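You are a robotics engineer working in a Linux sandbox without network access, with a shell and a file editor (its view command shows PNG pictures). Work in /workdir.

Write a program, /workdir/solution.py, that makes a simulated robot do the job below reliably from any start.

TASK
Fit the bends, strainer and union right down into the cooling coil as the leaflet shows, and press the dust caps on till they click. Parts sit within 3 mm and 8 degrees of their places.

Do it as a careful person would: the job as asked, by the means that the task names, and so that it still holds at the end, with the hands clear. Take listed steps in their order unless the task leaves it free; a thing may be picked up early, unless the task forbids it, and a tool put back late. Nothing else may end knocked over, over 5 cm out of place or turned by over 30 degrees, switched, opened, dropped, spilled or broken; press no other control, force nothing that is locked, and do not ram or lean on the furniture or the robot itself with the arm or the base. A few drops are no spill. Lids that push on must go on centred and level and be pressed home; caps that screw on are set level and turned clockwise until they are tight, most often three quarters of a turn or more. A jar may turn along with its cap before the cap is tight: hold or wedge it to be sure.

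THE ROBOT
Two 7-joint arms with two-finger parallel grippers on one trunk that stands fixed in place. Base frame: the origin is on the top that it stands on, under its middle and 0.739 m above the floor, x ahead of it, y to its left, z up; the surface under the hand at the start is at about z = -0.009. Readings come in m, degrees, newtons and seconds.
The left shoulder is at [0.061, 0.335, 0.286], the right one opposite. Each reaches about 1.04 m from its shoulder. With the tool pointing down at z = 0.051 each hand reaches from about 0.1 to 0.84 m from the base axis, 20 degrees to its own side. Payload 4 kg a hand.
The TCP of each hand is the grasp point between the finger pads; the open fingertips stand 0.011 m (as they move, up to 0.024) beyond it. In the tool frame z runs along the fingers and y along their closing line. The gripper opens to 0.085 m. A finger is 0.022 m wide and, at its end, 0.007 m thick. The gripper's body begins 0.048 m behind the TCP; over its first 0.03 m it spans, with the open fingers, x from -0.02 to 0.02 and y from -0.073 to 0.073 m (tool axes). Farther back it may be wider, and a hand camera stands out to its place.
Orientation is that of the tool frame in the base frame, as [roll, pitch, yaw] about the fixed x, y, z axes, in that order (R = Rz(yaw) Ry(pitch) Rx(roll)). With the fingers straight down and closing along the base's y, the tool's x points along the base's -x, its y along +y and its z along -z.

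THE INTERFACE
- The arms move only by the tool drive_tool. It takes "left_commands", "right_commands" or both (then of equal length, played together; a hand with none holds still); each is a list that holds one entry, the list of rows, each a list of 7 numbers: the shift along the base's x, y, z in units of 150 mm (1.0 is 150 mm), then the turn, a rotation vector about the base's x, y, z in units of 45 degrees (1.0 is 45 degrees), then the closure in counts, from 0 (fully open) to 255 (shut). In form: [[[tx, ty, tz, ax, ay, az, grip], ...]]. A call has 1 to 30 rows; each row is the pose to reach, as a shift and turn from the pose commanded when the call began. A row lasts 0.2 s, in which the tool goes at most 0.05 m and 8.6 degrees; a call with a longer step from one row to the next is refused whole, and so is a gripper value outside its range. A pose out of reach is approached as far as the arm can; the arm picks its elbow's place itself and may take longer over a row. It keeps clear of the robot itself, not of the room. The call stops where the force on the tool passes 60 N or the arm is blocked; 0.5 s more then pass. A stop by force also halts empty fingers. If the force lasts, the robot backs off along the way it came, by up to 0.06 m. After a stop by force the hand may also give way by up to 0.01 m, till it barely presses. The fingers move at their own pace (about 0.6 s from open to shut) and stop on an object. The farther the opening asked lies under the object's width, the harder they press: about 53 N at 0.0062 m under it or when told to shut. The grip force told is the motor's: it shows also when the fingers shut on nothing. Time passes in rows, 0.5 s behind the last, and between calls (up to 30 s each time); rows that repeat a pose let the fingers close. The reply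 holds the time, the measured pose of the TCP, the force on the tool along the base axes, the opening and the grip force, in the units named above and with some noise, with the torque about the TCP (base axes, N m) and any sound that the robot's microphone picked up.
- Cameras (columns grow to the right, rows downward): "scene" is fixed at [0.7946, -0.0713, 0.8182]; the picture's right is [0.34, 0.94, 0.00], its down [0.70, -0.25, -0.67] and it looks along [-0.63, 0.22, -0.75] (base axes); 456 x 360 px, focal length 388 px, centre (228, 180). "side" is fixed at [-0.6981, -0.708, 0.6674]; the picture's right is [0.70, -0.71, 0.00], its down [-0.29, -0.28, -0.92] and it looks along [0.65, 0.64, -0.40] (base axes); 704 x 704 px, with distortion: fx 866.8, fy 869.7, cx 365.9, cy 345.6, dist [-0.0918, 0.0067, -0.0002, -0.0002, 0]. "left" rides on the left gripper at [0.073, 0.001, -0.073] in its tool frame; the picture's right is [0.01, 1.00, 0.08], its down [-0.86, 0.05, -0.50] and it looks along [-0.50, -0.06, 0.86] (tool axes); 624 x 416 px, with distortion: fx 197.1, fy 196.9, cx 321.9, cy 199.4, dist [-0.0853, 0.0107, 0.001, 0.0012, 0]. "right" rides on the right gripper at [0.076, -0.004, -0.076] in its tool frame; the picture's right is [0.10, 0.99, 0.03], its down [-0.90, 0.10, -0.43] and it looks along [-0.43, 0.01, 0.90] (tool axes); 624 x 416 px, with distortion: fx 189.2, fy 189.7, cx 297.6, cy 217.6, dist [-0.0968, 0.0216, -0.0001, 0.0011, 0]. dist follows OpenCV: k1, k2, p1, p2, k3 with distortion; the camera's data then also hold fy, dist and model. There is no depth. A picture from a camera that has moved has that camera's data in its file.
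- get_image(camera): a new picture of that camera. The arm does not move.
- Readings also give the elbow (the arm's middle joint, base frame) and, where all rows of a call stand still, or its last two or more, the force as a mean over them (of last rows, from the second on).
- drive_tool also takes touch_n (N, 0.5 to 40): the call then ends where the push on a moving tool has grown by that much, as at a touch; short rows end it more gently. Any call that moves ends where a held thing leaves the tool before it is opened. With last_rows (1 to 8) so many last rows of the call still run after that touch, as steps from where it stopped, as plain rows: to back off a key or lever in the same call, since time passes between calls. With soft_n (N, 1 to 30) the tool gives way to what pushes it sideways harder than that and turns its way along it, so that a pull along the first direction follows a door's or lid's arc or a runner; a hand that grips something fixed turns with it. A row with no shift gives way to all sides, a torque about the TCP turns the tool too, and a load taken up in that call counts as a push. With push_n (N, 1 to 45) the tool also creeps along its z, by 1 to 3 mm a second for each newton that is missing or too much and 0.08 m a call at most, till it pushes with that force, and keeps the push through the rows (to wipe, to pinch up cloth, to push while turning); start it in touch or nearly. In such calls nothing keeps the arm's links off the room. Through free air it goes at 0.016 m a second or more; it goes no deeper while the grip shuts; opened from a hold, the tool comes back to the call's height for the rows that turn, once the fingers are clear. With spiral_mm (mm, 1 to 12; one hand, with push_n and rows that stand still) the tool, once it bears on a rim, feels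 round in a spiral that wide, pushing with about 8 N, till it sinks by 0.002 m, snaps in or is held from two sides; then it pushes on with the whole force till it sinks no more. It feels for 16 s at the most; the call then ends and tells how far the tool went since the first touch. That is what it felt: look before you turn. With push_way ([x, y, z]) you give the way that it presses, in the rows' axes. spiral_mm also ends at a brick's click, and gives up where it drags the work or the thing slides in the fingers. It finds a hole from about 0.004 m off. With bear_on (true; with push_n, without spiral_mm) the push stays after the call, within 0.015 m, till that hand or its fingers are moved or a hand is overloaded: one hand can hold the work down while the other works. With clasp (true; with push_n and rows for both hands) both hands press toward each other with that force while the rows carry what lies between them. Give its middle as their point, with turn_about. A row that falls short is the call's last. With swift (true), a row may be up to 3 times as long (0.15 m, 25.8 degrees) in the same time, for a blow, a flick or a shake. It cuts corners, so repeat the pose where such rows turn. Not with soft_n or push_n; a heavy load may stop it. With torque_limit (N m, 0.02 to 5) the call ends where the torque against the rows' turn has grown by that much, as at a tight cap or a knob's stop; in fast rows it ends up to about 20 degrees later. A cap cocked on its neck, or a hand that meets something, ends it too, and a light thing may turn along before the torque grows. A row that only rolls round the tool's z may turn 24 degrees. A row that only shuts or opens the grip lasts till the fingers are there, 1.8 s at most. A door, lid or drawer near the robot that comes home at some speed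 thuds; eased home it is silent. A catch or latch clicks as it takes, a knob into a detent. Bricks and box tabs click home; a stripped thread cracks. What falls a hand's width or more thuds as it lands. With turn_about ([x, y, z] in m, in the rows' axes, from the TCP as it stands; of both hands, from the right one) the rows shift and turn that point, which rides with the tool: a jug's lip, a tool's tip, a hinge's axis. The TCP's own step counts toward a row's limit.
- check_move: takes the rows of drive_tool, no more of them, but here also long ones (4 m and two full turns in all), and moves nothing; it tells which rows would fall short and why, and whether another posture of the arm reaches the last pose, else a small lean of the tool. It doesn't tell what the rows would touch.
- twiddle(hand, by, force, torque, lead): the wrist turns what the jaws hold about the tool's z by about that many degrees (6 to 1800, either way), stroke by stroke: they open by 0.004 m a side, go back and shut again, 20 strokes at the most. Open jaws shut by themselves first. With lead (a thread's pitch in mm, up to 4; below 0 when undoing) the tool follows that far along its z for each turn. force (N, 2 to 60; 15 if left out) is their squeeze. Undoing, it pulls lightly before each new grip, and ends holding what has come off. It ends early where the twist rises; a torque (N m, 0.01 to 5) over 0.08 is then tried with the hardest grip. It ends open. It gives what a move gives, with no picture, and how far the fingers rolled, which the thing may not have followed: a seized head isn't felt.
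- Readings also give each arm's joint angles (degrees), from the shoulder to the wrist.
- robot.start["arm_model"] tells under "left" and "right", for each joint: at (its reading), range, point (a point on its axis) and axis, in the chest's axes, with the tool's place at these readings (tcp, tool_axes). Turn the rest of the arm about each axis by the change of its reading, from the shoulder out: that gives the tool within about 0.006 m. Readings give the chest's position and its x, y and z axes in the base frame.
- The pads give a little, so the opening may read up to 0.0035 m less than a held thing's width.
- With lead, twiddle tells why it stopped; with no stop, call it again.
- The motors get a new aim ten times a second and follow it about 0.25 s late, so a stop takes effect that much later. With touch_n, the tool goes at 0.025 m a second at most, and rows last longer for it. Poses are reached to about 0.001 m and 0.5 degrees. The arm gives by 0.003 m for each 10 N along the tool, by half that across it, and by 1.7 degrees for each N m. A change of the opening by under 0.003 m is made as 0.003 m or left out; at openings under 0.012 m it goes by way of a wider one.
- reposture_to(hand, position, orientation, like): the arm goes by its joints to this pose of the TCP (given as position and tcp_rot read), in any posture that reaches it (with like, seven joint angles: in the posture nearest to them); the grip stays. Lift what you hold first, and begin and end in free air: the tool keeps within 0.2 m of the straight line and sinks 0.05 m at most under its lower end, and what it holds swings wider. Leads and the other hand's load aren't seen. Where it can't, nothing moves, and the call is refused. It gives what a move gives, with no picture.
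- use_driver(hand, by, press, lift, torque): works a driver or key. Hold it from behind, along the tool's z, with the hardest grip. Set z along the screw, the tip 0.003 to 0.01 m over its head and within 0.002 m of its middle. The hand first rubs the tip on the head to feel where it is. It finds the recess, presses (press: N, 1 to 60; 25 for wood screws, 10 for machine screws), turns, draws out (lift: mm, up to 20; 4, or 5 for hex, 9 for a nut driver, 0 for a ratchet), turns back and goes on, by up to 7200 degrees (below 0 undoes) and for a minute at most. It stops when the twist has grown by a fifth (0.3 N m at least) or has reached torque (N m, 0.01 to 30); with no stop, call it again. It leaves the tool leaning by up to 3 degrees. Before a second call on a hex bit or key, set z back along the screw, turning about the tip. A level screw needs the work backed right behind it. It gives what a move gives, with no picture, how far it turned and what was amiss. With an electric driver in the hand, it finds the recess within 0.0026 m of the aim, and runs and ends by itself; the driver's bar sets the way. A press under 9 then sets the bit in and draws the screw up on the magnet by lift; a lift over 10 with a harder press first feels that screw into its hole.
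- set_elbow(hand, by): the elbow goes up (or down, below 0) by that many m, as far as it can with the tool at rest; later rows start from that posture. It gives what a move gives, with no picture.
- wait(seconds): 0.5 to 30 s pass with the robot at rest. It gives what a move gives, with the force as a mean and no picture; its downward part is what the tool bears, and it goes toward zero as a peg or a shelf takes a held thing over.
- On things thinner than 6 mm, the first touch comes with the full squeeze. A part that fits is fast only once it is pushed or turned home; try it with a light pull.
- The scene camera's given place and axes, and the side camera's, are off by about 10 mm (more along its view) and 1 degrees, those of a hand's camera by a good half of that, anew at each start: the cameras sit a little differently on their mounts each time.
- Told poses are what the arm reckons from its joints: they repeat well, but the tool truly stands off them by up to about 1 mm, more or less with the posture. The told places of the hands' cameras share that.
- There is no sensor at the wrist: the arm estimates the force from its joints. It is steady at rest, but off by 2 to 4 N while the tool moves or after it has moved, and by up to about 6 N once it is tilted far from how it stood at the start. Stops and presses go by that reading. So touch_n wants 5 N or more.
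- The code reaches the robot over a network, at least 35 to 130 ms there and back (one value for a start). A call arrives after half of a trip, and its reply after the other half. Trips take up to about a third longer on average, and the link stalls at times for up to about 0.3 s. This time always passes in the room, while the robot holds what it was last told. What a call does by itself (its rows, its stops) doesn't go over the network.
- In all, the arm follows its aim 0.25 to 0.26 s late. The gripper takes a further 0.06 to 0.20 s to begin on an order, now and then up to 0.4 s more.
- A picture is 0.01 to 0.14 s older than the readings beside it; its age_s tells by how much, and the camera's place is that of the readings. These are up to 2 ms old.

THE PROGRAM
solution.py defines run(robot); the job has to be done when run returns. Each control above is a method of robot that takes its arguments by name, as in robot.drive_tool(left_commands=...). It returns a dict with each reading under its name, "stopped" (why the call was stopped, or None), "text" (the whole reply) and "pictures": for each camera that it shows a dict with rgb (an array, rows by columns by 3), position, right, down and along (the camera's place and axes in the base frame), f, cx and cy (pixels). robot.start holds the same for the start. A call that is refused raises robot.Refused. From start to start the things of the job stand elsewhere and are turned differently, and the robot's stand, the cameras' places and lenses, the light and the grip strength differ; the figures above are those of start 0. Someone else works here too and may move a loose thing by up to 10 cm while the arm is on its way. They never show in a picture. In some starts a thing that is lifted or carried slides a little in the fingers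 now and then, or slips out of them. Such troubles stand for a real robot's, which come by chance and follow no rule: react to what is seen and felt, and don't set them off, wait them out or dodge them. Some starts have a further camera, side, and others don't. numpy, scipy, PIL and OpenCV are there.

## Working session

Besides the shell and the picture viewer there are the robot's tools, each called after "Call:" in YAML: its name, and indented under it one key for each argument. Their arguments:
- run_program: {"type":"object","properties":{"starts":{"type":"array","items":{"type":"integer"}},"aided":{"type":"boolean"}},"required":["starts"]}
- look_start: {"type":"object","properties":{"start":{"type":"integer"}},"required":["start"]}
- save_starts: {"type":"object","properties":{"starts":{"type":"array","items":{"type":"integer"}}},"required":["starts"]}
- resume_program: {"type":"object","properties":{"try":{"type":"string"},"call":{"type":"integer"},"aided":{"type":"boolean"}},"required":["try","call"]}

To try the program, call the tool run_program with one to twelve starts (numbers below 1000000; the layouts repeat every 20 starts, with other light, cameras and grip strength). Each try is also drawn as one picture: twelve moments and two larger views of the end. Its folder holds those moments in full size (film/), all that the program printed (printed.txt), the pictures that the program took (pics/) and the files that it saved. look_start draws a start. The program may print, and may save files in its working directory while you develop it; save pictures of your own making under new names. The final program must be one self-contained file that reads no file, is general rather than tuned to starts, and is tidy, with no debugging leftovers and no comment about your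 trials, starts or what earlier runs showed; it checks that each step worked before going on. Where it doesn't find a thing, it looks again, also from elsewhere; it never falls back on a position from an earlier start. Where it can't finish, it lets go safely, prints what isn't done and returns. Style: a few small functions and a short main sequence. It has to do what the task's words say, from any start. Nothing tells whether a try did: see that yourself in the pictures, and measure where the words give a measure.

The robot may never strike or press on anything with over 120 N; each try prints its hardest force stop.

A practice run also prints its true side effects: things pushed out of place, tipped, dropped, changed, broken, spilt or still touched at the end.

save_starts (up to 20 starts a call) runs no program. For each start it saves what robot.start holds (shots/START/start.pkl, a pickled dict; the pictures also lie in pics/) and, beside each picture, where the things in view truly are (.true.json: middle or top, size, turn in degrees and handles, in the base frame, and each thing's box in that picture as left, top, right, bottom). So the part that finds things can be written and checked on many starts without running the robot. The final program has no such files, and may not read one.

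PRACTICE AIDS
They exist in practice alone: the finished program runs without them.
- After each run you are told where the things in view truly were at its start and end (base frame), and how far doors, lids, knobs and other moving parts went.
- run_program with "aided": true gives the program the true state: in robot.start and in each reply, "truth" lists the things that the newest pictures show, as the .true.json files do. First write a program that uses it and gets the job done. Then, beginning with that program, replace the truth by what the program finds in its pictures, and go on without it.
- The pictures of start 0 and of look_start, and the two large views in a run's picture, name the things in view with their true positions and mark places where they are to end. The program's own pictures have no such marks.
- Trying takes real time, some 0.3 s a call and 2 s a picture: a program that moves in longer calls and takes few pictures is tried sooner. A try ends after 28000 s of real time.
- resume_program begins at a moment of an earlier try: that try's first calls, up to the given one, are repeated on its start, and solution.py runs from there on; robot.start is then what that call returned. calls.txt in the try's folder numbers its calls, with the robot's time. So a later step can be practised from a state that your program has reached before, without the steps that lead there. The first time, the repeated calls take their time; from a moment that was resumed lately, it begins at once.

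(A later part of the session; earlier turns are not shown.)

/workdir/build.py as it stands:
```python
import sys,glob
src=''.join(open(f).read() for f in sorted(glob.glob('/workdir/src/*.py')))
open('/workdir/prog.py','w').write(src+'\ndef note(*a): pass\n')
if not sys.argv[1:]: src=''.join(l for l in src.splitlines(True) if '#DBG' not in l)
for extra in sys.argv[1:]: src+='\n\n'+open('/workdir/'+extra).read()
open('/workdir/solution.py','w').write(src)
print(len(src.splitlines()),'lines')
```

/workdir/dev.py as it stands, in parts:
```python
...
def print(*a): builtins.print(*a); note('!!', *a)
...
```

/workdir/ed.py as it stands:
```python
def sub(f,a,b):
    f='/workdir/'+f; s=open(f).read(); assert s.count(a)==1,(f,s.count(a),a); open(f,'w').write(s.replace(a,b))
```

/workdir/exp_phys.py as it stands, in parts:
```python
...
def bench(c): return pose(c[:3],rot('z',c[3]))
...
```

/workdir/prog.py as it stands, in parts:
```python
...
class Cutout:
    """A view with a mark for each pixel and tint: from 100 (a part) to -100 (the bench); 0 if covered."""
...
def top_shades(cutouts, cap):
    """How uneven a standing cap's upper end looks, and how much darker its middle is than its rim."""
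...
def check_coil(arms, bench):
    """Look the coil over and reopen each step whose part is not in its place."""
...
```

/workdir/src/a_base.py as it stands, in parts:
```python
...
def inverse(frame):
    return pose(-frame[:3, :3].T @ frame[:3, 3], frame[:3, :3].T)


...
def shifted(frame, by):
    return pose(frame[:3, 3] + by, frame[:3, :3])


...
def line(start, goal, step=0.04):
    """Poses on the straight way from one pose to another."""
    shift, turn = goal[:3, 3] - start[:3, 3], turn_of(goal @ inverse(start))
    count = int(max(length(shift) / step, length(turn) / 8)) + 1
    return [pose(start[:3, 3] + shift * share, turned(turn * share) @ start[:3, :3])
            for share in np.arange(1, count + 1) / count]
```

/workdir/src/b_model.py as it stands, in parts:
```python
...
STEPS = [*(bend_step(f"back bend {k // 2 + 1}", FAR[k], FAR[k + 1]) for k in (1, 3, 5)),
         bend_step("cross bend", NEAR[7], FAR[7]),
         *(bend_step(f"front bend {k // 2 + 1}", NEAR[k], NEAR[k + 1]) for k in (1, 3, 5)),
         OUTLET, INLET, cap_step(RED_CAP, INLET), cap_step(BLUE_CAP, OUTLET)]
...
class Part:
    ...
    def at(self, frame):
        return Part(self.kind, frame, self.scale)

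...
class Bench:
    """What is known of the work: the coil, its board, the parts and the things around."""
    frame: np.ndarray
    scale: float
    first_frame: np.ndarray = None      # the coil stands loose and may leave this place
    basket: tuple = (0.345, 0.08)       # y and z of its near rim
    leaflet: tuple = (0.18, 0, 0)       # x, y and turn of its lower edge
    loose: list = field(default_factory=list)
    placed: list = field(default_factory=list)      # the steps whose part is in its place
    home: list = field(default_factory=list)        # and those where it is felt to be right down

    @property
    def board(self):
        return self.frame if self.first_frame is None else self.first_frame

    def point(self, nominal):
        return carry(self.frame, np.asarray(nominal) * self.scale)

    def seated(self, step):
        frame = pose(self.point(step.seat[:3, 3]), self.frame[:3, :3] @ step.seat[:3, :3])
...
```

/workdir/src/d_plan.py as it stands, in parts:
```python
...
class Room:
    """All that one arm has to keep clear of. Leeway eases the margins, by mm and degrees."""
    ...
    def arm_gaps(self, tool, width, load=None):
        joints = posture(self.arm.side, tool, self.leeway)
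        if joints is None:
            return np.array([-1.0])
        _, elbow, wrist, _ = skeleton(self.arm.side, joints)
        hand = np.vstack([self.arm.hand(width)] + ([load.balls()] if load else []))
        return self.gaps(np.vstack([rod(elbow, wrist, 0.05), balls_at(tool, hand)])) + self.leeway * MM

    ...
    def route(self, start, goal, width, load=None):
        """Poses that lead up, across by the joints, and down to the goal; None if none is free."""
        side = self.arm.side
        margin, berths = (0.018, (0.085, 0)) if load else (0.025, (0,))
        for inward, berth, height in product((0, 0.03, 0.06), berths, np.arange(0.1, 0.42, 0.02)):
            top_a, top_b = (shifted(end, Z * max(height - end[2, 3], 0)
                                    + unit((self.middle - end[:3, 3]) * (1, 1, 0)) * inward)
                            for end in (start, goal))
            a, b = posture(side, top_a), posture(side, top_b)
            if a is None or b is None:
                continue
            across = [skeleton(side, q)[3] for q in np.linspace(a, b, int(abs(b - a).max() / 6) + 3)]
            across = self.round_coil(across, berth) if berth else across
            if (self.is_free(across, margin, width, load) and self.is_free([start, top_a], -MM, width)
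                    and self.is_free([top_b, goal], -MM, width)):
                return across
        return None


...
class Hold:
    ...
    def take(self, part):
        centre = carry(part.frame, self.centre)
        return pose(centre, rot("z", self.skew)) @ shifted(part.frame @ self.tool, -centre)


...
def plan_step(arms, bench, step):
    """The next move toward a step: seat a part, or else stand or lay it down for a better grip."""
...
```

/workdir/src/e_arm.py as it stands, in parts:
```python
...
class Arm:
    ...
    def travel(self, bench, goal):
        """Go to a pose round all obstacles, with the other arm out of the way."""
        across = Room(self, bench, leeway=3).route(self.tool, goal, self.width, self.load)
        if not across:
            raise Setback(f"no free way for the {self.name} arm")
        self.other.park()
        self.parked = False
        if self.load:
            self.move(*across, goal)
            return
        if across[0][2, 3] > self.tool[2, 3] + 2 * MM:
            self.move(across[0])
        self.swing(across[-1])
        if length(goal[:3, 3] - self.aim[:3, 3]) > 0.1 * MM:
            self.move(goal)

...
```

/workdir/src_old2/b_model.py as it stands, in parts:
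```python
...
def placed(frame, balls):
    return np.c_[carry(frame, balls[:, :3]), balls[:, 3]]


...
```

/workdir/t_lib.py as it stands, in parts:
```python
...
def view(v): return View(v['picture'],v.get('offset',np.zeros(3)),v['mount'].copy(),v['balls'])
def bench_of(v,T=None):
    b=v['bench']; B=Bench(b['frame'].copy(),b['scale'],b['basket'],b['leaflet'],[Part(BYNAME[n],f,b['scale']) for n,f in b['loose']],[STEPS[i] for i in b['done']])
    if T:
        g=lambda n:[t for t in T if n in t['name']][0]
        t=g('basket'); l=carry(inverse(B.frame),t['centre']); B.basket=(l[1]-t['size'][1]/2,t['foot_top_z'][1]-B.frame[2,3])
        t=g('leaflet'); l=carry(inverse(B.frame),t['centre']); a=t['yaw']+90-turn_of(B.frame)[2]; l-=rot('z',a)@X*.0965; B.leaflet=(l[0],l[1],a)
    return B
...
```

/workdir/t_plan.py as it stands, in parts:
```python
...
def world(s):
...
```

```bash
cd /workdir && python3 - <<'EOF'
from ed import sub
sub('src/e_arm.py','''        across = Room(self, bench, leeway=3).route(self.tool, goal, self.width, self.load)
        if not across:
''','''        trip = self.tool, goal, self.width, self.load
        across = Room(self, bench).route(*trip) or Room(self, bench, leeway=3).route(*trip)
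        if not across:
''')
sub('src/d_plan.py','''        margin, berths = (0.018, (0.085, 0)) if load else (0.025, (0,))
        for inward, berth, height in product((0, 0.03, 0.06), berths, np.arange(0.1, 0.42, 0.02)):
''','''        margin, berths = (0.016, (0.085, 0)) if load else (0.025, (0,))
        ways = sorted(product(np.arange(0.1, 0.42, 0.02), berths), key=lambda way: way[0] - 0.6 * way[1])
        for inward, (height, berth) in product((0, 0.03, 0.06), ways):
''')
EOF
python3 build.py dev.py; cat > t_x.py <<'EOF'
from t_plan import *
import prog,itertools; prog.note=lambda *a:print('  ',*a) if a[0] in ('RESPOT','crooked') else None
for r,s in ((20,105),(20,117),(20,115),(20,103),(18,24)):
    D=log(r,s); G=[list(g) for k,g in itertools.groupby(D['views'],key=lambda v:'check_coil' in v['who']) if k]
    for g in (G[:3] if s not in (103,24) else G[-2:]):
        b=bench_of(g[0]); b.first_frame=b.frame; b.home=b.placed[:]; n=len(b.placed); arms,_=world(5)
        prog.view_closely=lambda *a:[Cutout(view(v),b) for v in g]; t=time.time()
        check_coil(arms,b); print(s,n,len(b.placed),len(b.home),'%.1fs'%(time.time()-t))
EOF
python3 t_x.py | paste -s | sed 's/s\t/s\n/g' & python3 t_plan.py; wait
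```

```text
1593 lines
Traceback (most recent call last):
  File "/workdir/t_plan.py", line 41, in <module>
    arms,b=world(s); out=[]; t0=time.time()
           ~~~~~^^^
  File "/workdir/t_plan.py", line 12, in world
    b.loose.append(grounded(Part(kind,pose(np.array(t['centre'])-A[:,2]*kind.height*k/2,A),k),b))
                   ~~~~~~~~^^^^^^^^^^^^^^^^^^^^^^^^^^^^^^^^^^^^^^^^^^^^^^^^^^^^^^^^^^^^^^^^^^^^^
  File "/workdir/prog.py", line 748, in grounded
    for surface, frame, (low, high) in bench.blocks()[:len(BOARD + COIL)]:
                                       ~~~~~~~~~~~~^^
  File "/workdir/prog.py", line 288, in blocks
    ("other", self.sheet(*self.leaflet), np.array([(0, -0.21, 0), (0.1, 0.21, 0.305)]))]
              ~~~~~~~~~~^^^^^^^^^^^^^^^
  File "/workdir/prog.py", line 276, in sheet
    return self.board @ pose((x, y, -0.012 * self.scale), rot("yz", (30, turn)))
           ~~~~~~~~~~~^~~~~~~~~~~~~~~~~~~~~~~~~~~~~~~~~~~~~~~~~~~~~~~~~~~~~~~~~~
ValueError: matmul: Input operand 0 does not have enough dimensions (has 0, gufunc core with signature (n?,k),(k,m?)->(n?,m?) requires 1)
Traceback (most recent call last):
  File "/workdir/t_x.py", line 6, in <module>
    b=bench_of(g[0]); b.first_frame=b.frame; b.home=b.placed[:]; n=len(b.placed); arms,_=world(5)
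                                                                                         ~~~~~^^^
  File "/workdir/t_plan.py", line 12, in world
    b.loose.append(grounded(Part(kind,pose(np.array(t['centre'])-A[:,2]*kind.height*k/2,A),k),b))
                   ~~~~~~~~^^^^^^^^^^^^^^^^^^^^^^^^^^^^^^^^^^^^^^^^^^^^^^^^^^^^^^^^^^^^^^^^^^^^^
  File "/workdir/prog.py", line 748, in grounded
    for surface, frame, (low, high) in bench.blocks()[:len(BOARD + COIL)]:
                                       ~~~~~~~~~~~~^^
  File "/workdir/prog.py", line 288, in blocks
    ("other", self.sheet(*self.leaflet), np.array([(0, -0.21, 0), (0.1, 0.21, 0.305)]))]
              ~~~~~~~~~~^^^^^^^^^^^^^^^
  File "/workdir/prog.py", line 276, in sheet
    return self.board @ pose((x, y, -0.012 * self.scale), rot("yz", (30, turn)))
           ~~~~~~~~~~~^~~~~~~~~~~~~~~~~~~~~~~~~~~~~~~~~~~~~~~~~~~~~~~~~~~~~~~~~~
ValueError: matmul: Input operand 0 does not have enough dimensions (has 0, gufunc core with signature (n?,k),(k,m?)->(n?,m?) requires 1)
```

```bash
cd /workdir && python3 - <<'EOF'
from ed import sub
sub('src/b_model.py','''    first_frame: np.ndarray = None      # the coil stands loose and may leave this place
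''','')
sub('src/b_model.py','''it is felt to be right down
''','''it is felt to be right down
    first_frame: np.ndarray = None      # the coil stands loose and may leave this place
''')
EOF
python3 build.py dev.py; python3 t_x.py | paste -s | sed 's/s\t/s\n/g' & timeout 570 python3 t_plan.py; wait
```

```text
1593 lines
0 24s r15/30,30 w12 g4.8
   RESPOT [-0.02    0.0003 -0.    ]	   crooked []	105 8 8 8 2.4s
   RESPOT [-0.018   0.0003 -0.    ]	   crooked []	105 6 5 5 2.2s
   RESPOT [-0.02    0.0003 -0.    ]	   crooked []	105 6 5 5 2.2s
   crooked []	117 6 6 6 2.3s
   RESPOT [-0.0199  0.0065  0.    ]	   crooked []	117 8 8 8 2.3s
   RESPOT [-0.0199  0.0065  0.    ]	   crooked []	117 5 4 4 2.1s
   RESPOT [-0.0204  0.0008 -0.    ]	   crooked ['front bend 1']	115 10 8 7 2.3s
   RESPOT [-0.0224 -0.0012 -0.    ]	   crooked ['front bend 1']	115 7 4 3 2.1s
   crooked ['front bend 1']	115 6 4 3 2.1s
   crooked ['front bend 2']	103 5 5 4 2.3s
   crooked ['front bend 2']	103 11 11 10 2.5s
   crooked []	24 9 9 9 2.6s
   crooked []	24 11 11 11 2.5s
1 24s r*12/0,0 w42 g5.2 r*17/45,45 w42 g7.9 r3/15,15 r*18/15,15 w37 g4.0 r*19/45,45 w42 g7.9 r2/15,15
2 15s 
3 16s r5/12,30
4 18s r6/30,30 r2/15,15
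5 14s 
6 20s r2/15,15 r*12/0,0 w12 g2.3 r*18/30,60 w42 g4.0 l15/30,60 w15 g2.9
7 13s 
8 15s 
9 15s r3/15,15
10 14s r14/30,60 w16 g4.0
11 16s l13/15,15 w44 g4.3 l2/15,15
12 14s l3/9,15
13 14s 
14 21s r4/15,15 r13/15,15 w42 g8.3 r2/15,15
15 14s 
16 18s r*23/6,20 w13 g2.6 r20/45,45 w44 g8.3
17 22s r2/15,15 r*16/15,15 w41 g1.6 l20/60,30 w41 g7.5 l12/30,30 w15 g1.2
18 13s r2/15,15
19 19s l2/15,15 l11/36,60 w12 g16.6
```

```bash
cd /workdir
cat > t_gap.py <<'EOF'
from t_plan import *
for s in map(int,sys.argv[1:]):
    arms,b=world(s); out=[]
    for step in STEPS:
        while 1:
            p=plan_step(arms,b,step); room=Room(p.arm,b,p.part); load=p.part.at(inverse(p.hold.tool))
            a,z=shifted(p.hold.take(p.part),Z*.025),shifted(p.goal@p.hold.tool,Z*.0235)
            A=room.route(a,z,p.hold.width,load); W=[a,*A,z]
            g=min(room.arm_gaps(x,p.hold.width,load).min() for u,w in zip(W,W[1:]) for x in line(u,w,.003))
            out.append('%.0f@%.0f'%(g*1e3,100*max(x[2,3] for x in A)))
            p.arm.parked=False; p.arm.other.parked=True; b.loose.remove(p.part)
            if p.seats: b.placed.append(step); break
            b.loose.append(p.part.at(p.goal))
    print(s,' '.join(out),flush=True)
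EOF
(python3 t_gap.py 3 5 10 15 17 1; python3 mock.py 1 | tail -3) & (python3 t_gap.py 6 13 16 19; python3 mock.py 5 3 9 | tail -4); wait
```

```text
3 8@18 8@19 8@18 8@22 8@20 8@20 8@22 8@19 8@23 2@23 -1@24
6 8@18 8@19 8@19 8@22 8@21 8@21 20@12 19@10 8@20 8@19 8@23 3@20 -1@23
5 8@18 8@19 8@19 8@21 8@21 8@21 8@22 8@19 8@22 2@23 -1@22
13 8@18 8@19 8@19 8@21 8@20 8@22 8@22 8@18 8@23 2@23 -1@21
10 7@18 7@18 7@19 7@22 7@22 7@23 7@25 7@19 7@24 1@20 -2@23
16 7@20 7@20 7@21 7@23 7@22 7@24 21@14 7@20 7@21 7@25 1@23 -2@23
15 8@18 8@18 8@18 8@22 8@21 8@21 8@22 8@19 8@23 3@23 -1@18
19 8@19 8@20 8@21 8@20 8@20 8@20 8@23 8@19 8@24 2@23 -1@24
17 8@18 8@19 8@22 8@20 8@21 8@20 1@15 8@19 8@19 8@24 3@22 -0@21
1 8@18 8@18 8@19 8@21 8@21 18@14 19@10 8@20 -0@24 19@10 8@20 8@19 8@23 3@23 -1@23
back bend 3: the part slipped out of the fingers; looking again
front bend 3: the part slipped out of the fingers; looking again
All parts are fitted.
5 calls 517 misses [0, 0, 0, 0, 0, 0, 0, 0, 0, 0, 0]
All parts are fitted.
1 calls 422 misses [0, 0, 0, 0, 0, 0, 0, 0, 0, 0, 0]
```

Call:
run_program:
  starts: [203,206,201,213,215,210,205,217]

```text
start 203: the program ran to its end; ended at 5264 s after 2069 calls; force stops 0; side effects: none; picture: runs/021_start203/film.png
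truly, at the start (base frame, m): copper return bend middle [0.16, 0.318, 0.025], turned 132.0 degrees; copper return bend middle [0.149, 0.22, 0.019], turned -151.0 degrees; copper return bend middle [0.262, 0.356, 0.03], turned 95.0 degrees; copper return bend middle [0.268, 0.285, 0.03], turned 95.0 degrees; copper return bend middle [0.308, 0.36, 0.03], turned 95.0 degrees; copper return bend middle [0.315, 0.29, 0.03], turned 95.0 degrees; copper return bend middle [0.355, 0.365, 0.03], turned 95.0 degrees; copper inlet strainer middle [0.364, -0.101, 0.04], turned -6.0 degrees; brass outlet union middle [0.313, -0.23, 0.035], turned 70.0 degrees; red dust cap middle [0.275, -0.112, 0.019], turned -104.0 degrees; blue dust cap middle [0.284, -0.187, 0.019], turned -133.0 degrees; small cooling coil middle [0.297, 0.085, 0.058], turned -85.0 degrees; blue shirt middle [0.272, 0.566, 0.048], its own corners (two of the hem, then the upper outer ends) [[0.289, 0.474, 0.007], [0.252, 0.575, 0.005], [0.408, 0.498, 0.016], [0.219, 0.492, 0.005]], the middle of its top edge [0.294, 0.679, 0.009], 12% lying open; coil leaflet middle [0.579, 0.098, 0.133], turned -86.0 degrees; washing basket middle [0.294, 0.577, 0.041], turned 5.0 degrees; coil job board middle [0.325, 0.087, 0.012], turned -85.0 degrees
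truly, at the end (base frame, m): copper return bend middle [0.16, 0.318, 0.025], turned 132.0 degrees; copper return bend middle [0.149, 0.22, 0.019], turned -151.0 degrees; copper return bend middle [0.262, 0.356, 0.03], turned 95.0 degrees; copper return bend middle [0.268, 0.285, 0.03], turned 95.0 degrees; copper return bend middle [0.308, 0.36, 0.03], turned 95.0 degrees; copper return bend middle [0.315, 0.29, 0.03], turned 95.0 degrees; copper return bend middle [0.355, 0.365, 0.03], turned 95.0 degrees; copper inlet strainer middle [0.364, -0.101, 0.04], turned -6.0 degrees; brass outlet union middle [0.313, -0.23, 0.035], turned 70.0 degrees; red dust cap middle [0.275, -0.112, 0.019], turned -104.0 degrees; blue dust cap middle [0.284, -0.187, 0.019], turned -133.0 degrees; blue shirt middle [0.272, 0.566, 0.048], its own corners (two of the hem, then the upper outer ends) [[0.289, 0.474, 0.007], [0.252, 0.575, 0.005], [0.408, 0.498, 0.016], [0.219, 0.492, 0.005]], the middle of its top edge [0.294, 0.679, 0.009], 12% lying open; washing basket middle [0.294, 0.577, 0.041], turned 5.0 degrees
back bend 1: no bend is to be seen; looking again
back bend 1: no bend is to be seen; looking again
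back bend 1: no bend is to be seen; looking again
back bend 1: no bend is to be seen; looking again
back bend 1: no bend is to be seen; looking again
back bend 1: no bend is to be seen; looking again
back bend 1: no bend is to be seen; looking again
back bend 1: no bend is to be seen; looking again
back bend 1: no bend is to be seen; looking again
back bend 1: no bend is to be seen; looking again
back bend 1: no bend is to be seen; looking again
Not done: back bend 1, back bend 2, back bend 3, cross bend, front bend 1, front bend 2, front bend 3, union, strainer, red cap, blue cap

start 206: the program ran to its end; ended at 1165 s after 489 calls; force stops 0; side effects: none; picture: runs/021_start206/film.png
truly, at the start (base frame, m): copper return bend middle [0.175, 0.292, 0.026], turned -68.0 degrees; copper return bend middle [0.143, 0.155, 0.002], turned -167.0 degrees; copper return bend middle [0.25, 0.32, 0.026], turned 95.0 degrees; copper return bend middle [0.256, 0.25, 0.026], turned 95.0 degrees; copper return bend middle [0.296, 0.324, 0.026], turned 92.0 degrees; copper return bend middle [0.302, 0.254, 0.026], turned 95.0 degrees; copper return bend middle [0.343, 0.328, 0.026], turned 95.0 degrees; copper inlet strainer middle [0.317, -0.149, 0.035], turned 114.0 degrees; brass outlet union middle [0.361, -0.246, 0.031], turned -32.0 degrees; red dust cap middle [0.17, -0.132, 0.003], turned -88.0 degrees; blue dust cap middle [0.179, -0.179, 0.003], turned -130.0 degrees; small cooling coil middle [0.282, 0.05, 0.054], turned -85.0 degrees; coil leaflet middle [0.576, 0.062, 0.129], turned -83.0 degrees; blue shirt middle [0.262, 0.532, 0.044], its own corners (two of the hem, then the upper outer ends) [[0.278, 0.439, 0.003], [0.242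, 0.541, 0.001], [0.397, 0.463, 0.012], [0.208, 0.458, 0.001]], the middle of its top edge [0.285, 0.645, 0.005], 12% lying open; washing basket middle [0.284, 0.542, 0.039], turned 5.0 degrees; coil job board middle [0.31, 0.053, 0.008], turned -85.0 degrees
truly, at the end (base frame, m): copper return bend middle [0.268, 0.057, 0.11], turned -86.0 degrees; copper return bend middle [0.273, -0.002, 0.11], turned 94.0 degrees; copper return bend middle [0.263, 0.116, 0.11], turned 94.0 degrees; copper return bend middle [0.295, 0.044, 0.11], turned 95.0 degrees; copper return bend middle [0.29, -0.053, 0.11], turned -26.0 degrees; copper return bend middle [0.29, 0.104, 0.11], turned 95.0 degrees; copper return bend middle [0.3, -0.015, 0.11], turned 95.0 degrees; copper inlet strainer middle [0.26, 0.161, 0.12], turned -174.0 degrees; brass outlet union middle [0.287, 0.148, 0.115], turned -2.0 degrees; red dust cap middle [0.26, 0.161, 0.146], turned -94.0 degrees; blue dust cap middle [0.287, 0.148, 0.138], turned -17.0 degrees; blue shirt middle [0.262, 0.532, 0.044], its own corners (two of the hem, then the upper outer ends) [[0.278, 0.439, 0.003], [0.242, 0.541, 0.001], [0.397, 0.463, 0.012], [0.208, 0.458, 0.001]], the middle of its top edge [0.285, 0.645, 0.005], 12% lying open; washing basket middle [0.284, 0.542, 0.039], turned 5.0 degrees
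All parts are fitted.

start 201: the program ran to its end; ended at 1679 s after 678 calls; force stops 0; side effects: none; picture: runs/021_start201/film.png
truly, at the start (base frame, m): copper return bend middle [0.161, 0.229, 0.002], turned 82.0 degrees; copper return bend middle [0.234, 0.191, 0.026], turned 89.0 degrees; copper return bend middle [0.282, 0.26, 0.026], turned 89.0 degrees; copper return bend middle [0.281, 0.19, 0.026], turned 89.0 degrees; copper return bend middle [0.329, 0.26, 0.026], turned 86.0 degrees; copper return bend middle [0.328, 0.19, 0.026], turned 89.0 degrees; copper return bend middle [0.373, 0.33, 0.002], turned -78.0 degrees; copper inlet strainer middle [0.303, -0.212, 0.036], turned -67.0 degrees; brass outlet union middle [0.315, -0.342, 0.02], turned 38.0 degrees; red dust cap middle [0.233, -0.213, 0.015], turned 132.0 degrees; blue dust cap middle [0.2, -0.245, 0.015], turned -96.0 degrees; small cooling coil middle [0.287, -0.011, 0.054], turned -91.0 degrees; blue shirt middle [0.315, 0.47, 0.044], its own corners (two of the hem, then the upper outer ends) [[0.322, 0.377, 0.004], [0.296, 0.482, 0.002], [0.443, 0.388, 0.012], [0.254, 0.402, 0.001]], the middle of its top edge [0.349, 0.581, 0.005], 12% lying open; coil leaflet middle [0.571, -0.047, 0.129], turned -90.0 degrees; washing basket middle [0.338, 0.478, 0.04], turned -1.0 degrees; coil job board middle [0.315, -0.011, 0.008], turned -91.0 degrees
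truly, at the end (base frame, m): copper return bend middle [0.275, -0.003, 0.11], turned 88.0 degrees; copper return bend middle [0.301, -0.019, 0.11], turned 89.0 degrees; copper return bend middle [0.301, 0.041, 0.11], turned 89.0 degrees; copper return bend middle [0.286, -0.115, 0.11], turned 149.0 degrees; copper return bend middle [0.299, -0.078, 0.11], turned 89.0 degrees; copper return bend middle [0.276, 0.056, 0.11], turned 89.0 degrees; copper return bend middle [0.274, -0.063, 0.11], turned -91.0 degrees; copper inlet strainer middle [0.277, 0.101, 0.12], turned 16.0 degrees; brass outlet union middle [0.302, 0.085, 0.116], turned 7.0 degrees; red dust cap middle [0.277, 0.101, 0.146], turned 99.0 degrees; blue dust cap middle [0.302, 0.085, 0.138], turned -15.0 degrees; blue shirt middle [0.315, 0.47, 0.044], its own corners (two of the hem, then the upper outer ends) [[0.322, 0.377, 0.004], [0.296, 0.482, 0.002], [0.443, 0.388, 0.012], [0.254, 0.402, 0.001]], the middle of its top edge [0.349, 0.581, 0.005], 12% lying open; washing basket middle [0.338, 0.478, 0.04], turned -1.0 degrees
front bend 3: the bend has been moved; looking again
All parts are fitted.

start 213: the program ran to its end; ended at 968 s after 428 calls; force stops 0; side effects: none; picture: runs/021_start213/film.png
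truly, at the start (base frame, m): copper return bend middle [0.284, 0.291, 0.025], turned 87.0 degrees; copper return bend middle [0.231, 0.221, 0.025], turned 108.0 degrees; copper return bend middle [0.331, 0.289, 0.025], turned 87.0 degrees; copper return bend middle [0.328, 0.218, 0.025], turned 87.0 degrees; copper return bend middle [0.378, 0.286, 0.025], turned 87.0 degrees; copper return bend middle [0.375, 0.216, 0.025], turned 87.0 degrees; copper return bend middle [0.425, 0.284, 0.025], turned 87.0 degrees; copper inlet strainer middle [0.369, -0.258, 0.035], turned -66.0 degrees; brass outlet union middle [0.377, -0.162, 0.031], turned -63.0 degrees; red dust cap middle [0.212, -0.137, 0.014], turned -9.0 degrees; blue dust cap middle [0.244, -0.249, 0.014], turned 134.0 degrees; blue shirt middle [0.371, 0.495, 0.043], its own corners (two of the hem, then the upper outer ends) [[0.375, 0.401, 0.003], [0.353, 0.507, 0.001], [0.496, 0.409, 0.011], [0.308, 0.429, 0.0]], the middle of its top edge [0.409, 0.604, 0.004], 12% lying open; washing basket middle [0.394, 0.502, 0.039], turned -3.0 degrees; small cooling coil middle [0.327, 0.015, 0.054], turned -93.0 degrees; coil job board middle [0.355, 0.014, 0.008], turned -93.0 degrees; coil leaflet middle [0.622, -0.102, 0.128], turned -90.0 degrees
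truly, at the end (base frame, m): copper return bend middle [0.34, 0.007, 0.11], turned 87.0 degrees; copper return bend middle [0.343, 0.067, 0.11], turned 87.0 degrees; copper return bend middle [0.337, -0.053, 0.11], turned 87.0 degrees; copper return bend middle [0.318, 0.083, 0.11], turned 87.0 degrees; copper return bend middle [0.322, -0.09, 0.11], turned -33.0 degrees; copper return bend middle [0.315, 0.023, 0.11], turned 87.0 degrees; copper return bend middle [0.312, -0.037, 0.11], turned 87.0 degrees; copper inlet strainer middle [0.32, 0.128, 0.12], turned 5.0 degrees; brass outlet union middle [0.345, 0.111, 0.116], turned 26.0 degrees; red dust cap middle [0.32, 0.128, 0.147], turned 63.0 degrees; blue dust cap middle [0.345, 0.111, 0.138], turned -140.0 degrees; blue shirt middle [0.371, 0.495, 0.043], its own corners (two of the hem, then the upper outer ends) [[0.375, 0.401, 0.003], [0.353, 0.507, 0.001], [0.496, 0.409, 0.011], [0.308, 0.429, 0.0]], the middle of its top edge [0.409, 0.604, 0.004], 12% lying open; washing basket middle [0.394, 0.502, 0.039], turned -3.0 degrees
All parts are fitted.

start 215: the program ran to its end; ended at 1109 s after 434 calls; force stops 0; side effects: none; picture: runs/021_start215/film.png
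truly, at the start (base frame, m): copper return bend middle [0.212, 0.244, 0.024], turned -82.0 degrees; copper return bend middle [0.161, 0.087, 0.013], turned 123.0 degrees; copper return bend middle [0.258, 0.248, 0.024], turned 96.0 degrees; copper return bend middle [0.264, 0.179, 0.024], turned 96.0 degrees; copper return bend middle [0.304, 0.253, 0.024], turned 97.0 degrees; copper return bend middle [0.311, 0.184, 0.024], turned 96.0 degrees; copper return bend middle [0.35, 0.257, 0.024], turned 96.0 degrees; copper inlet strainer middle [0.331, -0.215, 0.034], turned -56.0 degrees; brass outlet union middle [0.357, -0.315, 0.029], turned -101.0 degrees; red dust cap middle [0.267, -0.204, 0.013], turned -10.0 degrees; blue dust cap middle [0.212, -0.266, 0.013], turned -34.0 degrees; small cooling coil middle [0.293, -0.018, 0.052], turned -84.0 degrees; coil leaflet middle [0.558, 0.113, 0.127], turned -84.0 degrees; coil job board middle [0.321, -0.016, 0.007], turned -84.0 degrees; blue shirt middle [0.267, 0.463, 0.042], its own corners (two of the hem, then the upper outer ends) [[0.284, 0.37, 0.002], [0.247, 0.472, 0.0], [0.403, 0.395, 0.01], [0.214, 0.389, 0.0]], the middle of its top edge [0.288, 0.576, 0.003], 12% lying open; washing basket middle [0.288, 0.473, 0.039], turned 6.0 degrees
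truly, at the end (base frame, m): copper return bend middle [0.28, -0.012, 0.108], turned -85.0 degrees; copper return bend middle [0.285, -0.071, 0.108], turned 95.0 degrees; copper return bend middle [0.274, 0.046, 0.108], turned 95.0 degrees; copper return bend middle [0.306, -0.024, 0.108], turned 95.0 degrees; copper return bend middle [0.303, -0.121, 0.108], turned 155.0 degrees; copper return bend middle [0.301, 0.034, 0.108], turned 95.0 degrees; copper return bend middle [0.312, -0.083, 0.108], turned 95.0 degrees; copper inlet strainer middle [0.27, 0.091, 0.117], turned -22.0 degrees; brass outlet union middle [0.297, 0.078, 0.113], turned -69.0 degrees; red dust cap middle [0.27, 0.091, 0.143], turned -4.0 degrees; blue dust cap middle [0.297, 0.078, 0.135], turned -60.0 degrees; blue shirt middle [0.267, 0.463, 0.042], its own corners (two of the hem, then the upper outer ends) [[0.284, 0.37, 0.002], [0.247, 0.472, 0.0], [0.403, 0.395, 0.01], [0.214, 0.389, 0.0]], the middle of its top edge [0.288, 0.576, 0.003], 12% lying open; washing basket middle [0.288, 0.473, 0.039], turned 6.0 degrees
All parts are fitted.

start 210: the program ran to its end; ended at 1039 s after 443 calls; force stops 0; side effects: none; picture: runs/021_start210/film.png
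truly, at the start (base frame, m): copper return bend middle [0.267, 0.23, 0.026], turned 91.0 degrees; copper return bend middle [0.268, 0.156, 0.026], turned 91.0 degrees; copper return bend middle [0.316, 0.231, 0.026], turned 91.0 degrees; copper return bend middle [0.317, 0.157, 0.026], turned 91.0 degrees; copper return bend middle [0.366, 0.231, 0.026], turned 91.0 degrees; copper return bend middle [0.367, 0.157, 0.026], turned 91.0 degrees; copper return bend middle [0.488, 0.24, 0.026], turned 21.0 degrees; copper inlet strainer middle [0.396, -0.341, 0.036], turned 56.0 degrees; brass outlet union middle [0.351, -0.268, 0.032], turned -70.0 degrees; red dust cap middle [0.202, -0.264, 0.003], turned 85.0 degrees; blue dust cap middle [0.315, -0.285, 0.014], turned -169.0 degrees; small cooling coil middle [0.329, -0.056, 0.056], turned -89.0 degrees; coil job board middle [0.359, -0.056, 0.008], turned -89.0 degrees; coil leaflet middle [0.625, 0.012, 0.127], turned -87.0 degrees; blue shirt middle [0.347, 0.426, 0.042], its own corners (two of the hem, then the upper outer ends) [[0.356, 0.332, 0.002], [0.327, 0.437, 0.0], [0.476, 0.347, 0.011], [0.288, 0.356, 0.0]], the middle of its top edge [0.378, 0.537, 0.003], 12% lying open
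truly, at the end (base frame, m): copper return bend middle [0.342, -0.001, 0.115], turned 90.0 degrees; copper return bend middle [0.343, -0.064, 0.115], turned 90.0 degrees; copper return bend middle [0.315, -0.048, 0.115], turned 90.0 degrees; copper return bend middle [0.343, -0.126, 0.115], turned 90.0 degrees; copper return bend middle [0.315, 0.015, 0.115], turned 90.0 degrees; copper return bend middle [0.316, -0.111, 0.115], turned 90.0 degrees; copper return bend middle [0.33, -0.165, 0.115], turned -30.0 degrees; copper inlet strainer middle [0.315, 0.062, 0.125], turned 108.0 degrees; brass outlet union middle [0.342, 0.046, 0.121], turned -37.0 degrees; red dust cap middle [0.315, 0.062, 0.153], turned -11.0 degrees; blue dust cap middle [0.342, 0.046, 0.144], turned -44.0 degrees; blue shirt middle [0.347, 0.426, 0.042], its own corners (two of the hem, then the upper outer ends) [[0.356, 0.332, 0.002], [0.327, 0.437, 0.0], [0.476, 0.347, 0.011], [0.288, 0.356, 0.0]], the middle of its top edge [0.378, 0.537, 0.003], 12% lying open; washing basket middle [0.369, 0.435, 0.037], turned 1.0 degrees
All parts are fitted.

start 205: the program ran to its end; ended at 1636 s after 686 calls; force stops 0; side effects: none; picture: runs/021_start205/film.png
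truly, at the start (base frame, m): copper return bend middle [0.218, 0.282, 0.024], turned 93.0 degrees; copper return bend middle [0.222, 0.211, 0.024], turned -85.0 degrees; copper return bend middle [0.265, 0.284, 0.024], turned 93.0 degrees; copper return bend middle [0.269, 0.213, 0.024], turned -85.0 degrees; copper return bend middle [0.312, 0.287, 0.024], turned 93.0 degrees; copper return bend middle [0.316, 0.216, 0.024], turned 93.0 degrees; copper return bend middle [0.408, 0.299, 0.024], turned 26.0 degrees; copper inlet strainer middle [0.369, -0.168, 0.033], turned -93.0 degrees; brass outlet union middle [0.376, -0.334, 0.018], turned -75.0 degrees; red dust cap middle [0.201, -0.21, 0.012], turned 45.0 degrees; blue dust cap middle [0.267, -0.299, 0.012], turned 160.0 degrees; small cooling coil middle [0.29, 0.011, 0.052], turned -87.0 degrees; blue shirt middle [0.283, 0.493, 0.041], its own corners (two of the hem, then the upper outer ends) [[0.297, 0.399, 0.001], [0.264, 0.502, -0.001], [0.417, 0.42, 0.009], [0.228, 0.42, -0.001]], the middle of its top edge [0.309, 0.605, 0.002], 12% lying open; washing basket middle [0.306, 0.502, 0.038], turned 3.0 degrees; coil job board middle [0.318, 0.012, 0.006], turned -87.0 degrees; coil leaflet middle [0.58, 0.099, 0.126], turned -87.0 degrees
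truly, at the end (base frame, m): copper return bend middle [0.3, 0.064, 0.109], turned 93.0 degrees; copper return bend middle [0.303, 0.004, 0.109], turned -87.0 degrees; copper return bend middle [0.277, 0.017, 0.109], turned 93.0 degrees; copper return bend middle [0.307, -0.056, 0.109], turned -87.0 degrees; copper return bend middle [0.273, 0.077, 0.109], turned 93.0 degrees; copper return bend middle [0.279, -0.043, 0.109], turned 93.0 degrees; copper return bend middle [0.296, -0.095, 0.109], turned -27.0 degrees; copper inlet strainer middle [0.271, 0.123, 0.119], turned -45.0 degrees; brass outlet union middle [0.297, 0.109, 0.114], turned -40.0 degrees; red dust cap middle [0.271, 0.123, 0.146], turned 96.0 degrees; blue dust cap middle [0.297, 0.109, 0.137], turned -169.0 degrees; blue shirt middle [0.283, 0.493, 0.041], its own corners (two of the hem, then the upper outer ends) [[0.297, 0.399, 0.001], [0.264, 0.502, -0.001], [0.417, 0.42, 0.009], [0.228, 0.42, -0.001]], the middle of its top edge [0.309, 0.605, 0.002], 12% lying open; washing basket middle [0.306, 0.502, 0.038], turned 3.0 degrees
red cap: the red cap has been moved; looking again
blue cap: the part slipped out of the fingers; looking again
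All parts are fitted.

start 217: the program ran to its end; ended at 1250 s after 494 calls; force stops 0; side effects: none; picture: runs/021_start217/film.png
truly, at the start (base frame, m): copper return bend middle [0.157, 0.366, 0.015], turned -97.0 degrees; copper return bend middle [0.159, 0.202, 0.026], turned -91.0 degrees; copper return bend middle [0.265, 0.353, 0.026], turned -95.0 degrees; copper return bend middle [0.256, 0.284, 0.026], turned 83.0 degrees; copper return bend middle [0.311, 0.347, 0.026], turned 83.0 degrees; copper return bend middle [0.302, 0.279, 0.026], turned 83.0 degrees; copper return bend middle [0.356, 0.342, 0.026], turned 83.0 degrees; copper inlet strainer middle [0.237, -0.114, 0.036], turned 44.0 degrees; brass outlet union middle [0.264, -0.14, 0.031], turned 146.0 degrees; red dust cap middle [0.107, -0.037, 0.004], turned 33.0 degrees; blue dust cap middle [0.176, -0.154, 0.015], turned -98.0 degrees; coil leaflet middle [0.538, 0.026, 0.129], turned -94.0 degrees; blue shirt middle [0.319, 0.561, 0.044], its own corners (two of the hem, then the upper outer ends) [[0.316, 0.467, 0.004], [0.302, 0.574, 0.002], [0.438, 0.466, 0.013], [0.252, 0.5, 0.002]], the middle of its top edge [0.364, 0.667, 0.006], 12% lying open; small cooling coil middle [0.242, 0.086, 0.054], turned -97.0 degrees; washing basket middle [0.343, 0.567, 0.04], turned -7.0 degrees; coil job board middle [0.269, 0.082, 0.009], turned -97.0 degrees
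truly, at the end (base frame, m): copper return bend middle [0.224, 0.036, 0.109], turned 83.0 degrees; copper return bend middle [0.23, -0.016, 0.109], turned -37.0 degrees; copper return bend middle [0.247, 0.019, 0.109], turned -97.0 degrees; copper return bend middle [0.262, 0.135, 0.109], turned 83.0 degrees; copper return bend middle [0.238, 0.153, 0.109], turned 83.0 degrees; copper return bend middle [0.254, 0.077, 0.109], turned 83.0 degrees; copper return bend middle [0.231, 0.094, 0.109], turned 83.0 degrees; copper inlet strainer middle [0.243, 0.197, 0.119], turned 91.0 degrees; brass outlet union middle [0.267, 0.179, 0.115], turned -119.0 degrees; red dust cap middle [0.243, 0.197, 0.145], turned 23.0 degrees; blue dust cap middle [0.267, 0.179, 0.137], turned -110.0 degrees; blue shirt middle [0.319, 0.561, 0.044], its own corners (two of the hem, then the upper outer ends) [[0.316, 0.467, 0.004], [0.302, 0.574, 0.002], [0.438, 0.466, 0.013], [0.252, 0.5, 0.002]], the middle of its top edge [0.364, 0.667, 0.006], 12% lying open; washing basket middle [0.343, 0.567, 0.04], turned -7.0 degrees
red cap: no red cap can be gripped; looking again
All parts are fitted.
```

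```bash
cd /workdir && ls && ls runs | tail -20 && ls runs/021_start203 && head -c 3000 runs/021_start203/out.txt
```

```text
all.txt
build.py
c.sh
cal.pkl
cal2.pkl
dev.py
dev_drop.py
dev_truth.py
ed.py
exp_collect.py
exp_phys.py
exp_self.py
exp_self2.py
exp_track.py
lib0.py
lib1.py
mock.py
pics
prog.py
runs
s.sh
shots
solution.py
src
src_old1
src_old2
src_old3
src_old4
start0
t17.py
t2.py
t3.py
t_bl.py
t_cache.py
t_cal.py
t_cap.py
t_cap2.py
t_cap3.py
t_cap4.py
t_cap5.py
t_cap6.py
t_cap7.py
t_cap8.py
t_chk.py
t_coil.py
t_drop.py
t_ev.py
t_find.py
t_gap.py
t_hue.py
t_ins.py
t_lib.py
t_mark.py
t_off.py
t_ov.py
t_ov2.py
t_plan.py
t_probe.py
t_rack.py
t_res.py
t_res2.py
t_route.py
t_seat.py
t_show.py
t_slips.py
t_spot.py
t_spot2.py
t_tilt.py
t_why.py
t_x.py
tf.sh
tools.py
v
019_start38
019_start47
020_start102
020_start103
020_start105
020_start106
020_start108
020_start110
020_start113
020_start115
020_start117
020_start118
021_start201
021_start203
021_start205
021_start206
021_start210
021_start213
021_start215
021_start217
calls.txt
film
film.png
log.pkl
out.txt
pics
printed.txt
solution.py
  #-1 0.0 r  [375.6  23.  354.9] f [0.1 0.  0.1] w 0.0851 q [ 48  22   0  70   0  88 132] 
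  #0 0.0 l  [427.6 458.8 330.9] f [ 0.   0.  -0.2] w 0.0851 q [   2   11   27   90   -5   80 -155] 
  #1 4.2 l get_to_know.find_bench.park.swing.command [360.1 500.5 450. ] f [-1.4 -1.8 -0.9] w 0.0851 q [-24   4   7  76   0 100 -90] 
  #2 5.6 r get_to_know.find_bench.swing.command [330.1  20.3 300. ] f [ 0.9  0.2 -1.4] w 0.0851 q [ 51  19  -2  85   1  76 127] 
  #3 picture 0 get_to_know.find_bench
  #4 8.7 r get_to_know.calibrate.look_round.look_at.travel.swing.command [322.7  24.1 169.5] f [ 0.4  0.6 -2.1] w 0.0851 q [ 54  26   1 100   0  54 122] 
  #5 picture 1 get_to_know.calibrate.look_round.look_at
  #6 10.7 r get_to_know.calibrate.look_round.look_at.travel.swing.command [273.5 143.8 259.9] f [-0.7  0.5 -2.1] w 0.0851 q [ 66  31   1  74   0  76 100] 
  #7 picture 2 get_to_know.calibrate.look_round.look_at
  #8 15.1 r get_to_know.calibrate.look_round.look_at.travel.swing.command [297.9  75.7 199.6] f [-1.1  1.3 -0.9] w 0.0851 q [58 28 -1 91  0 62 30] 
  #9 picture 3 get_to_know.calibrate.look_round.look_at
  #10 20.2 r get_to_know.calibrate.look_round.look_at.travel.swing.command [274.1 125.4 169.7] f [-0.3  0.1 -0.8] w 0.0851 q [ 65  33   0  87   0  60 -54] 
  #11 picture 4 get_to_know.calibrate.look_round.look_at
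  #12 21.7 r get_to_know.calibrate.look_round.look_at.travel.swing.command [322.1  35.2 260.3] f [ 0.1  0.2 -1.6] w 0.0851 q [ 54  22   0  88   0  70 -54] 
  #13 picture 5 get_to_know.calibrate.look_round.look_at
  #14 24.0 r get_to_know.calibrate.touch_rim.set_fingers.drive.command [322.   35.6 259.9] f [-0.2  1.8 -1.4] w 0.0 q [ 54  22   0  88   0  70 -54] ["right joints allow a turn about the tool's z of: [180.0, -290.0]"]
  #15 29.3 r get_to_know.calibrate.touch_rim.travel.swing.command [309.   92.8 158.9] f [ 0.1 -0.1  0.4] w 0.0 q [58 33 -1 90  1 57 35] 
  #16 34.8 r get_to_know.calibrate.touch_rim.feel.drive.command [309.   92.9 129.3] f [ 1.1  0.8 -1.6] w 0.0 q [58 35 -2 92  1 52 34] ["right joints allow a turn about the tool's z of: [260.0, -190.0]", "stopped in row 25 (right hand): the force on the tool changed by as much as was asked; the commanded pose now lies on the row's line, as far along as the tool got"]
  #17 36.1 r get_to_know.calibrate.touch_rim.feel.drive.command [309.1  92.9 129.3] f [ 1.4  0.7 -2.1] w 0.0 q [58 35 -2 93  1 52 34] ["right joints allow a turn about the tool's z of: [260.0, -190.0]", "stopped in row 3 (right hand): the force on the tool changed by as much as was asked; the commanded pose now lies on the row's line, as far along as the tool got"]
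  #18 37.3 r get_to_know.calibrate.touch_rim.move.drive.command [309.1  92.9 174.4] f [ 0.8  1.3 -2.4] w 0.0 q [58 32 -2 89  1 59 34] ["right joints allow a turn about the tool's z of: [260.0, -190.0]"]
  #19 39.4 r get_to_know.view_from_above.look_round.set_fingers.drive.command [309.   92.9 174.1] f [ 0.8  1.4 -2.4] w 0.0851 q [58 32 -2 89  1 59 34] ["right join
```

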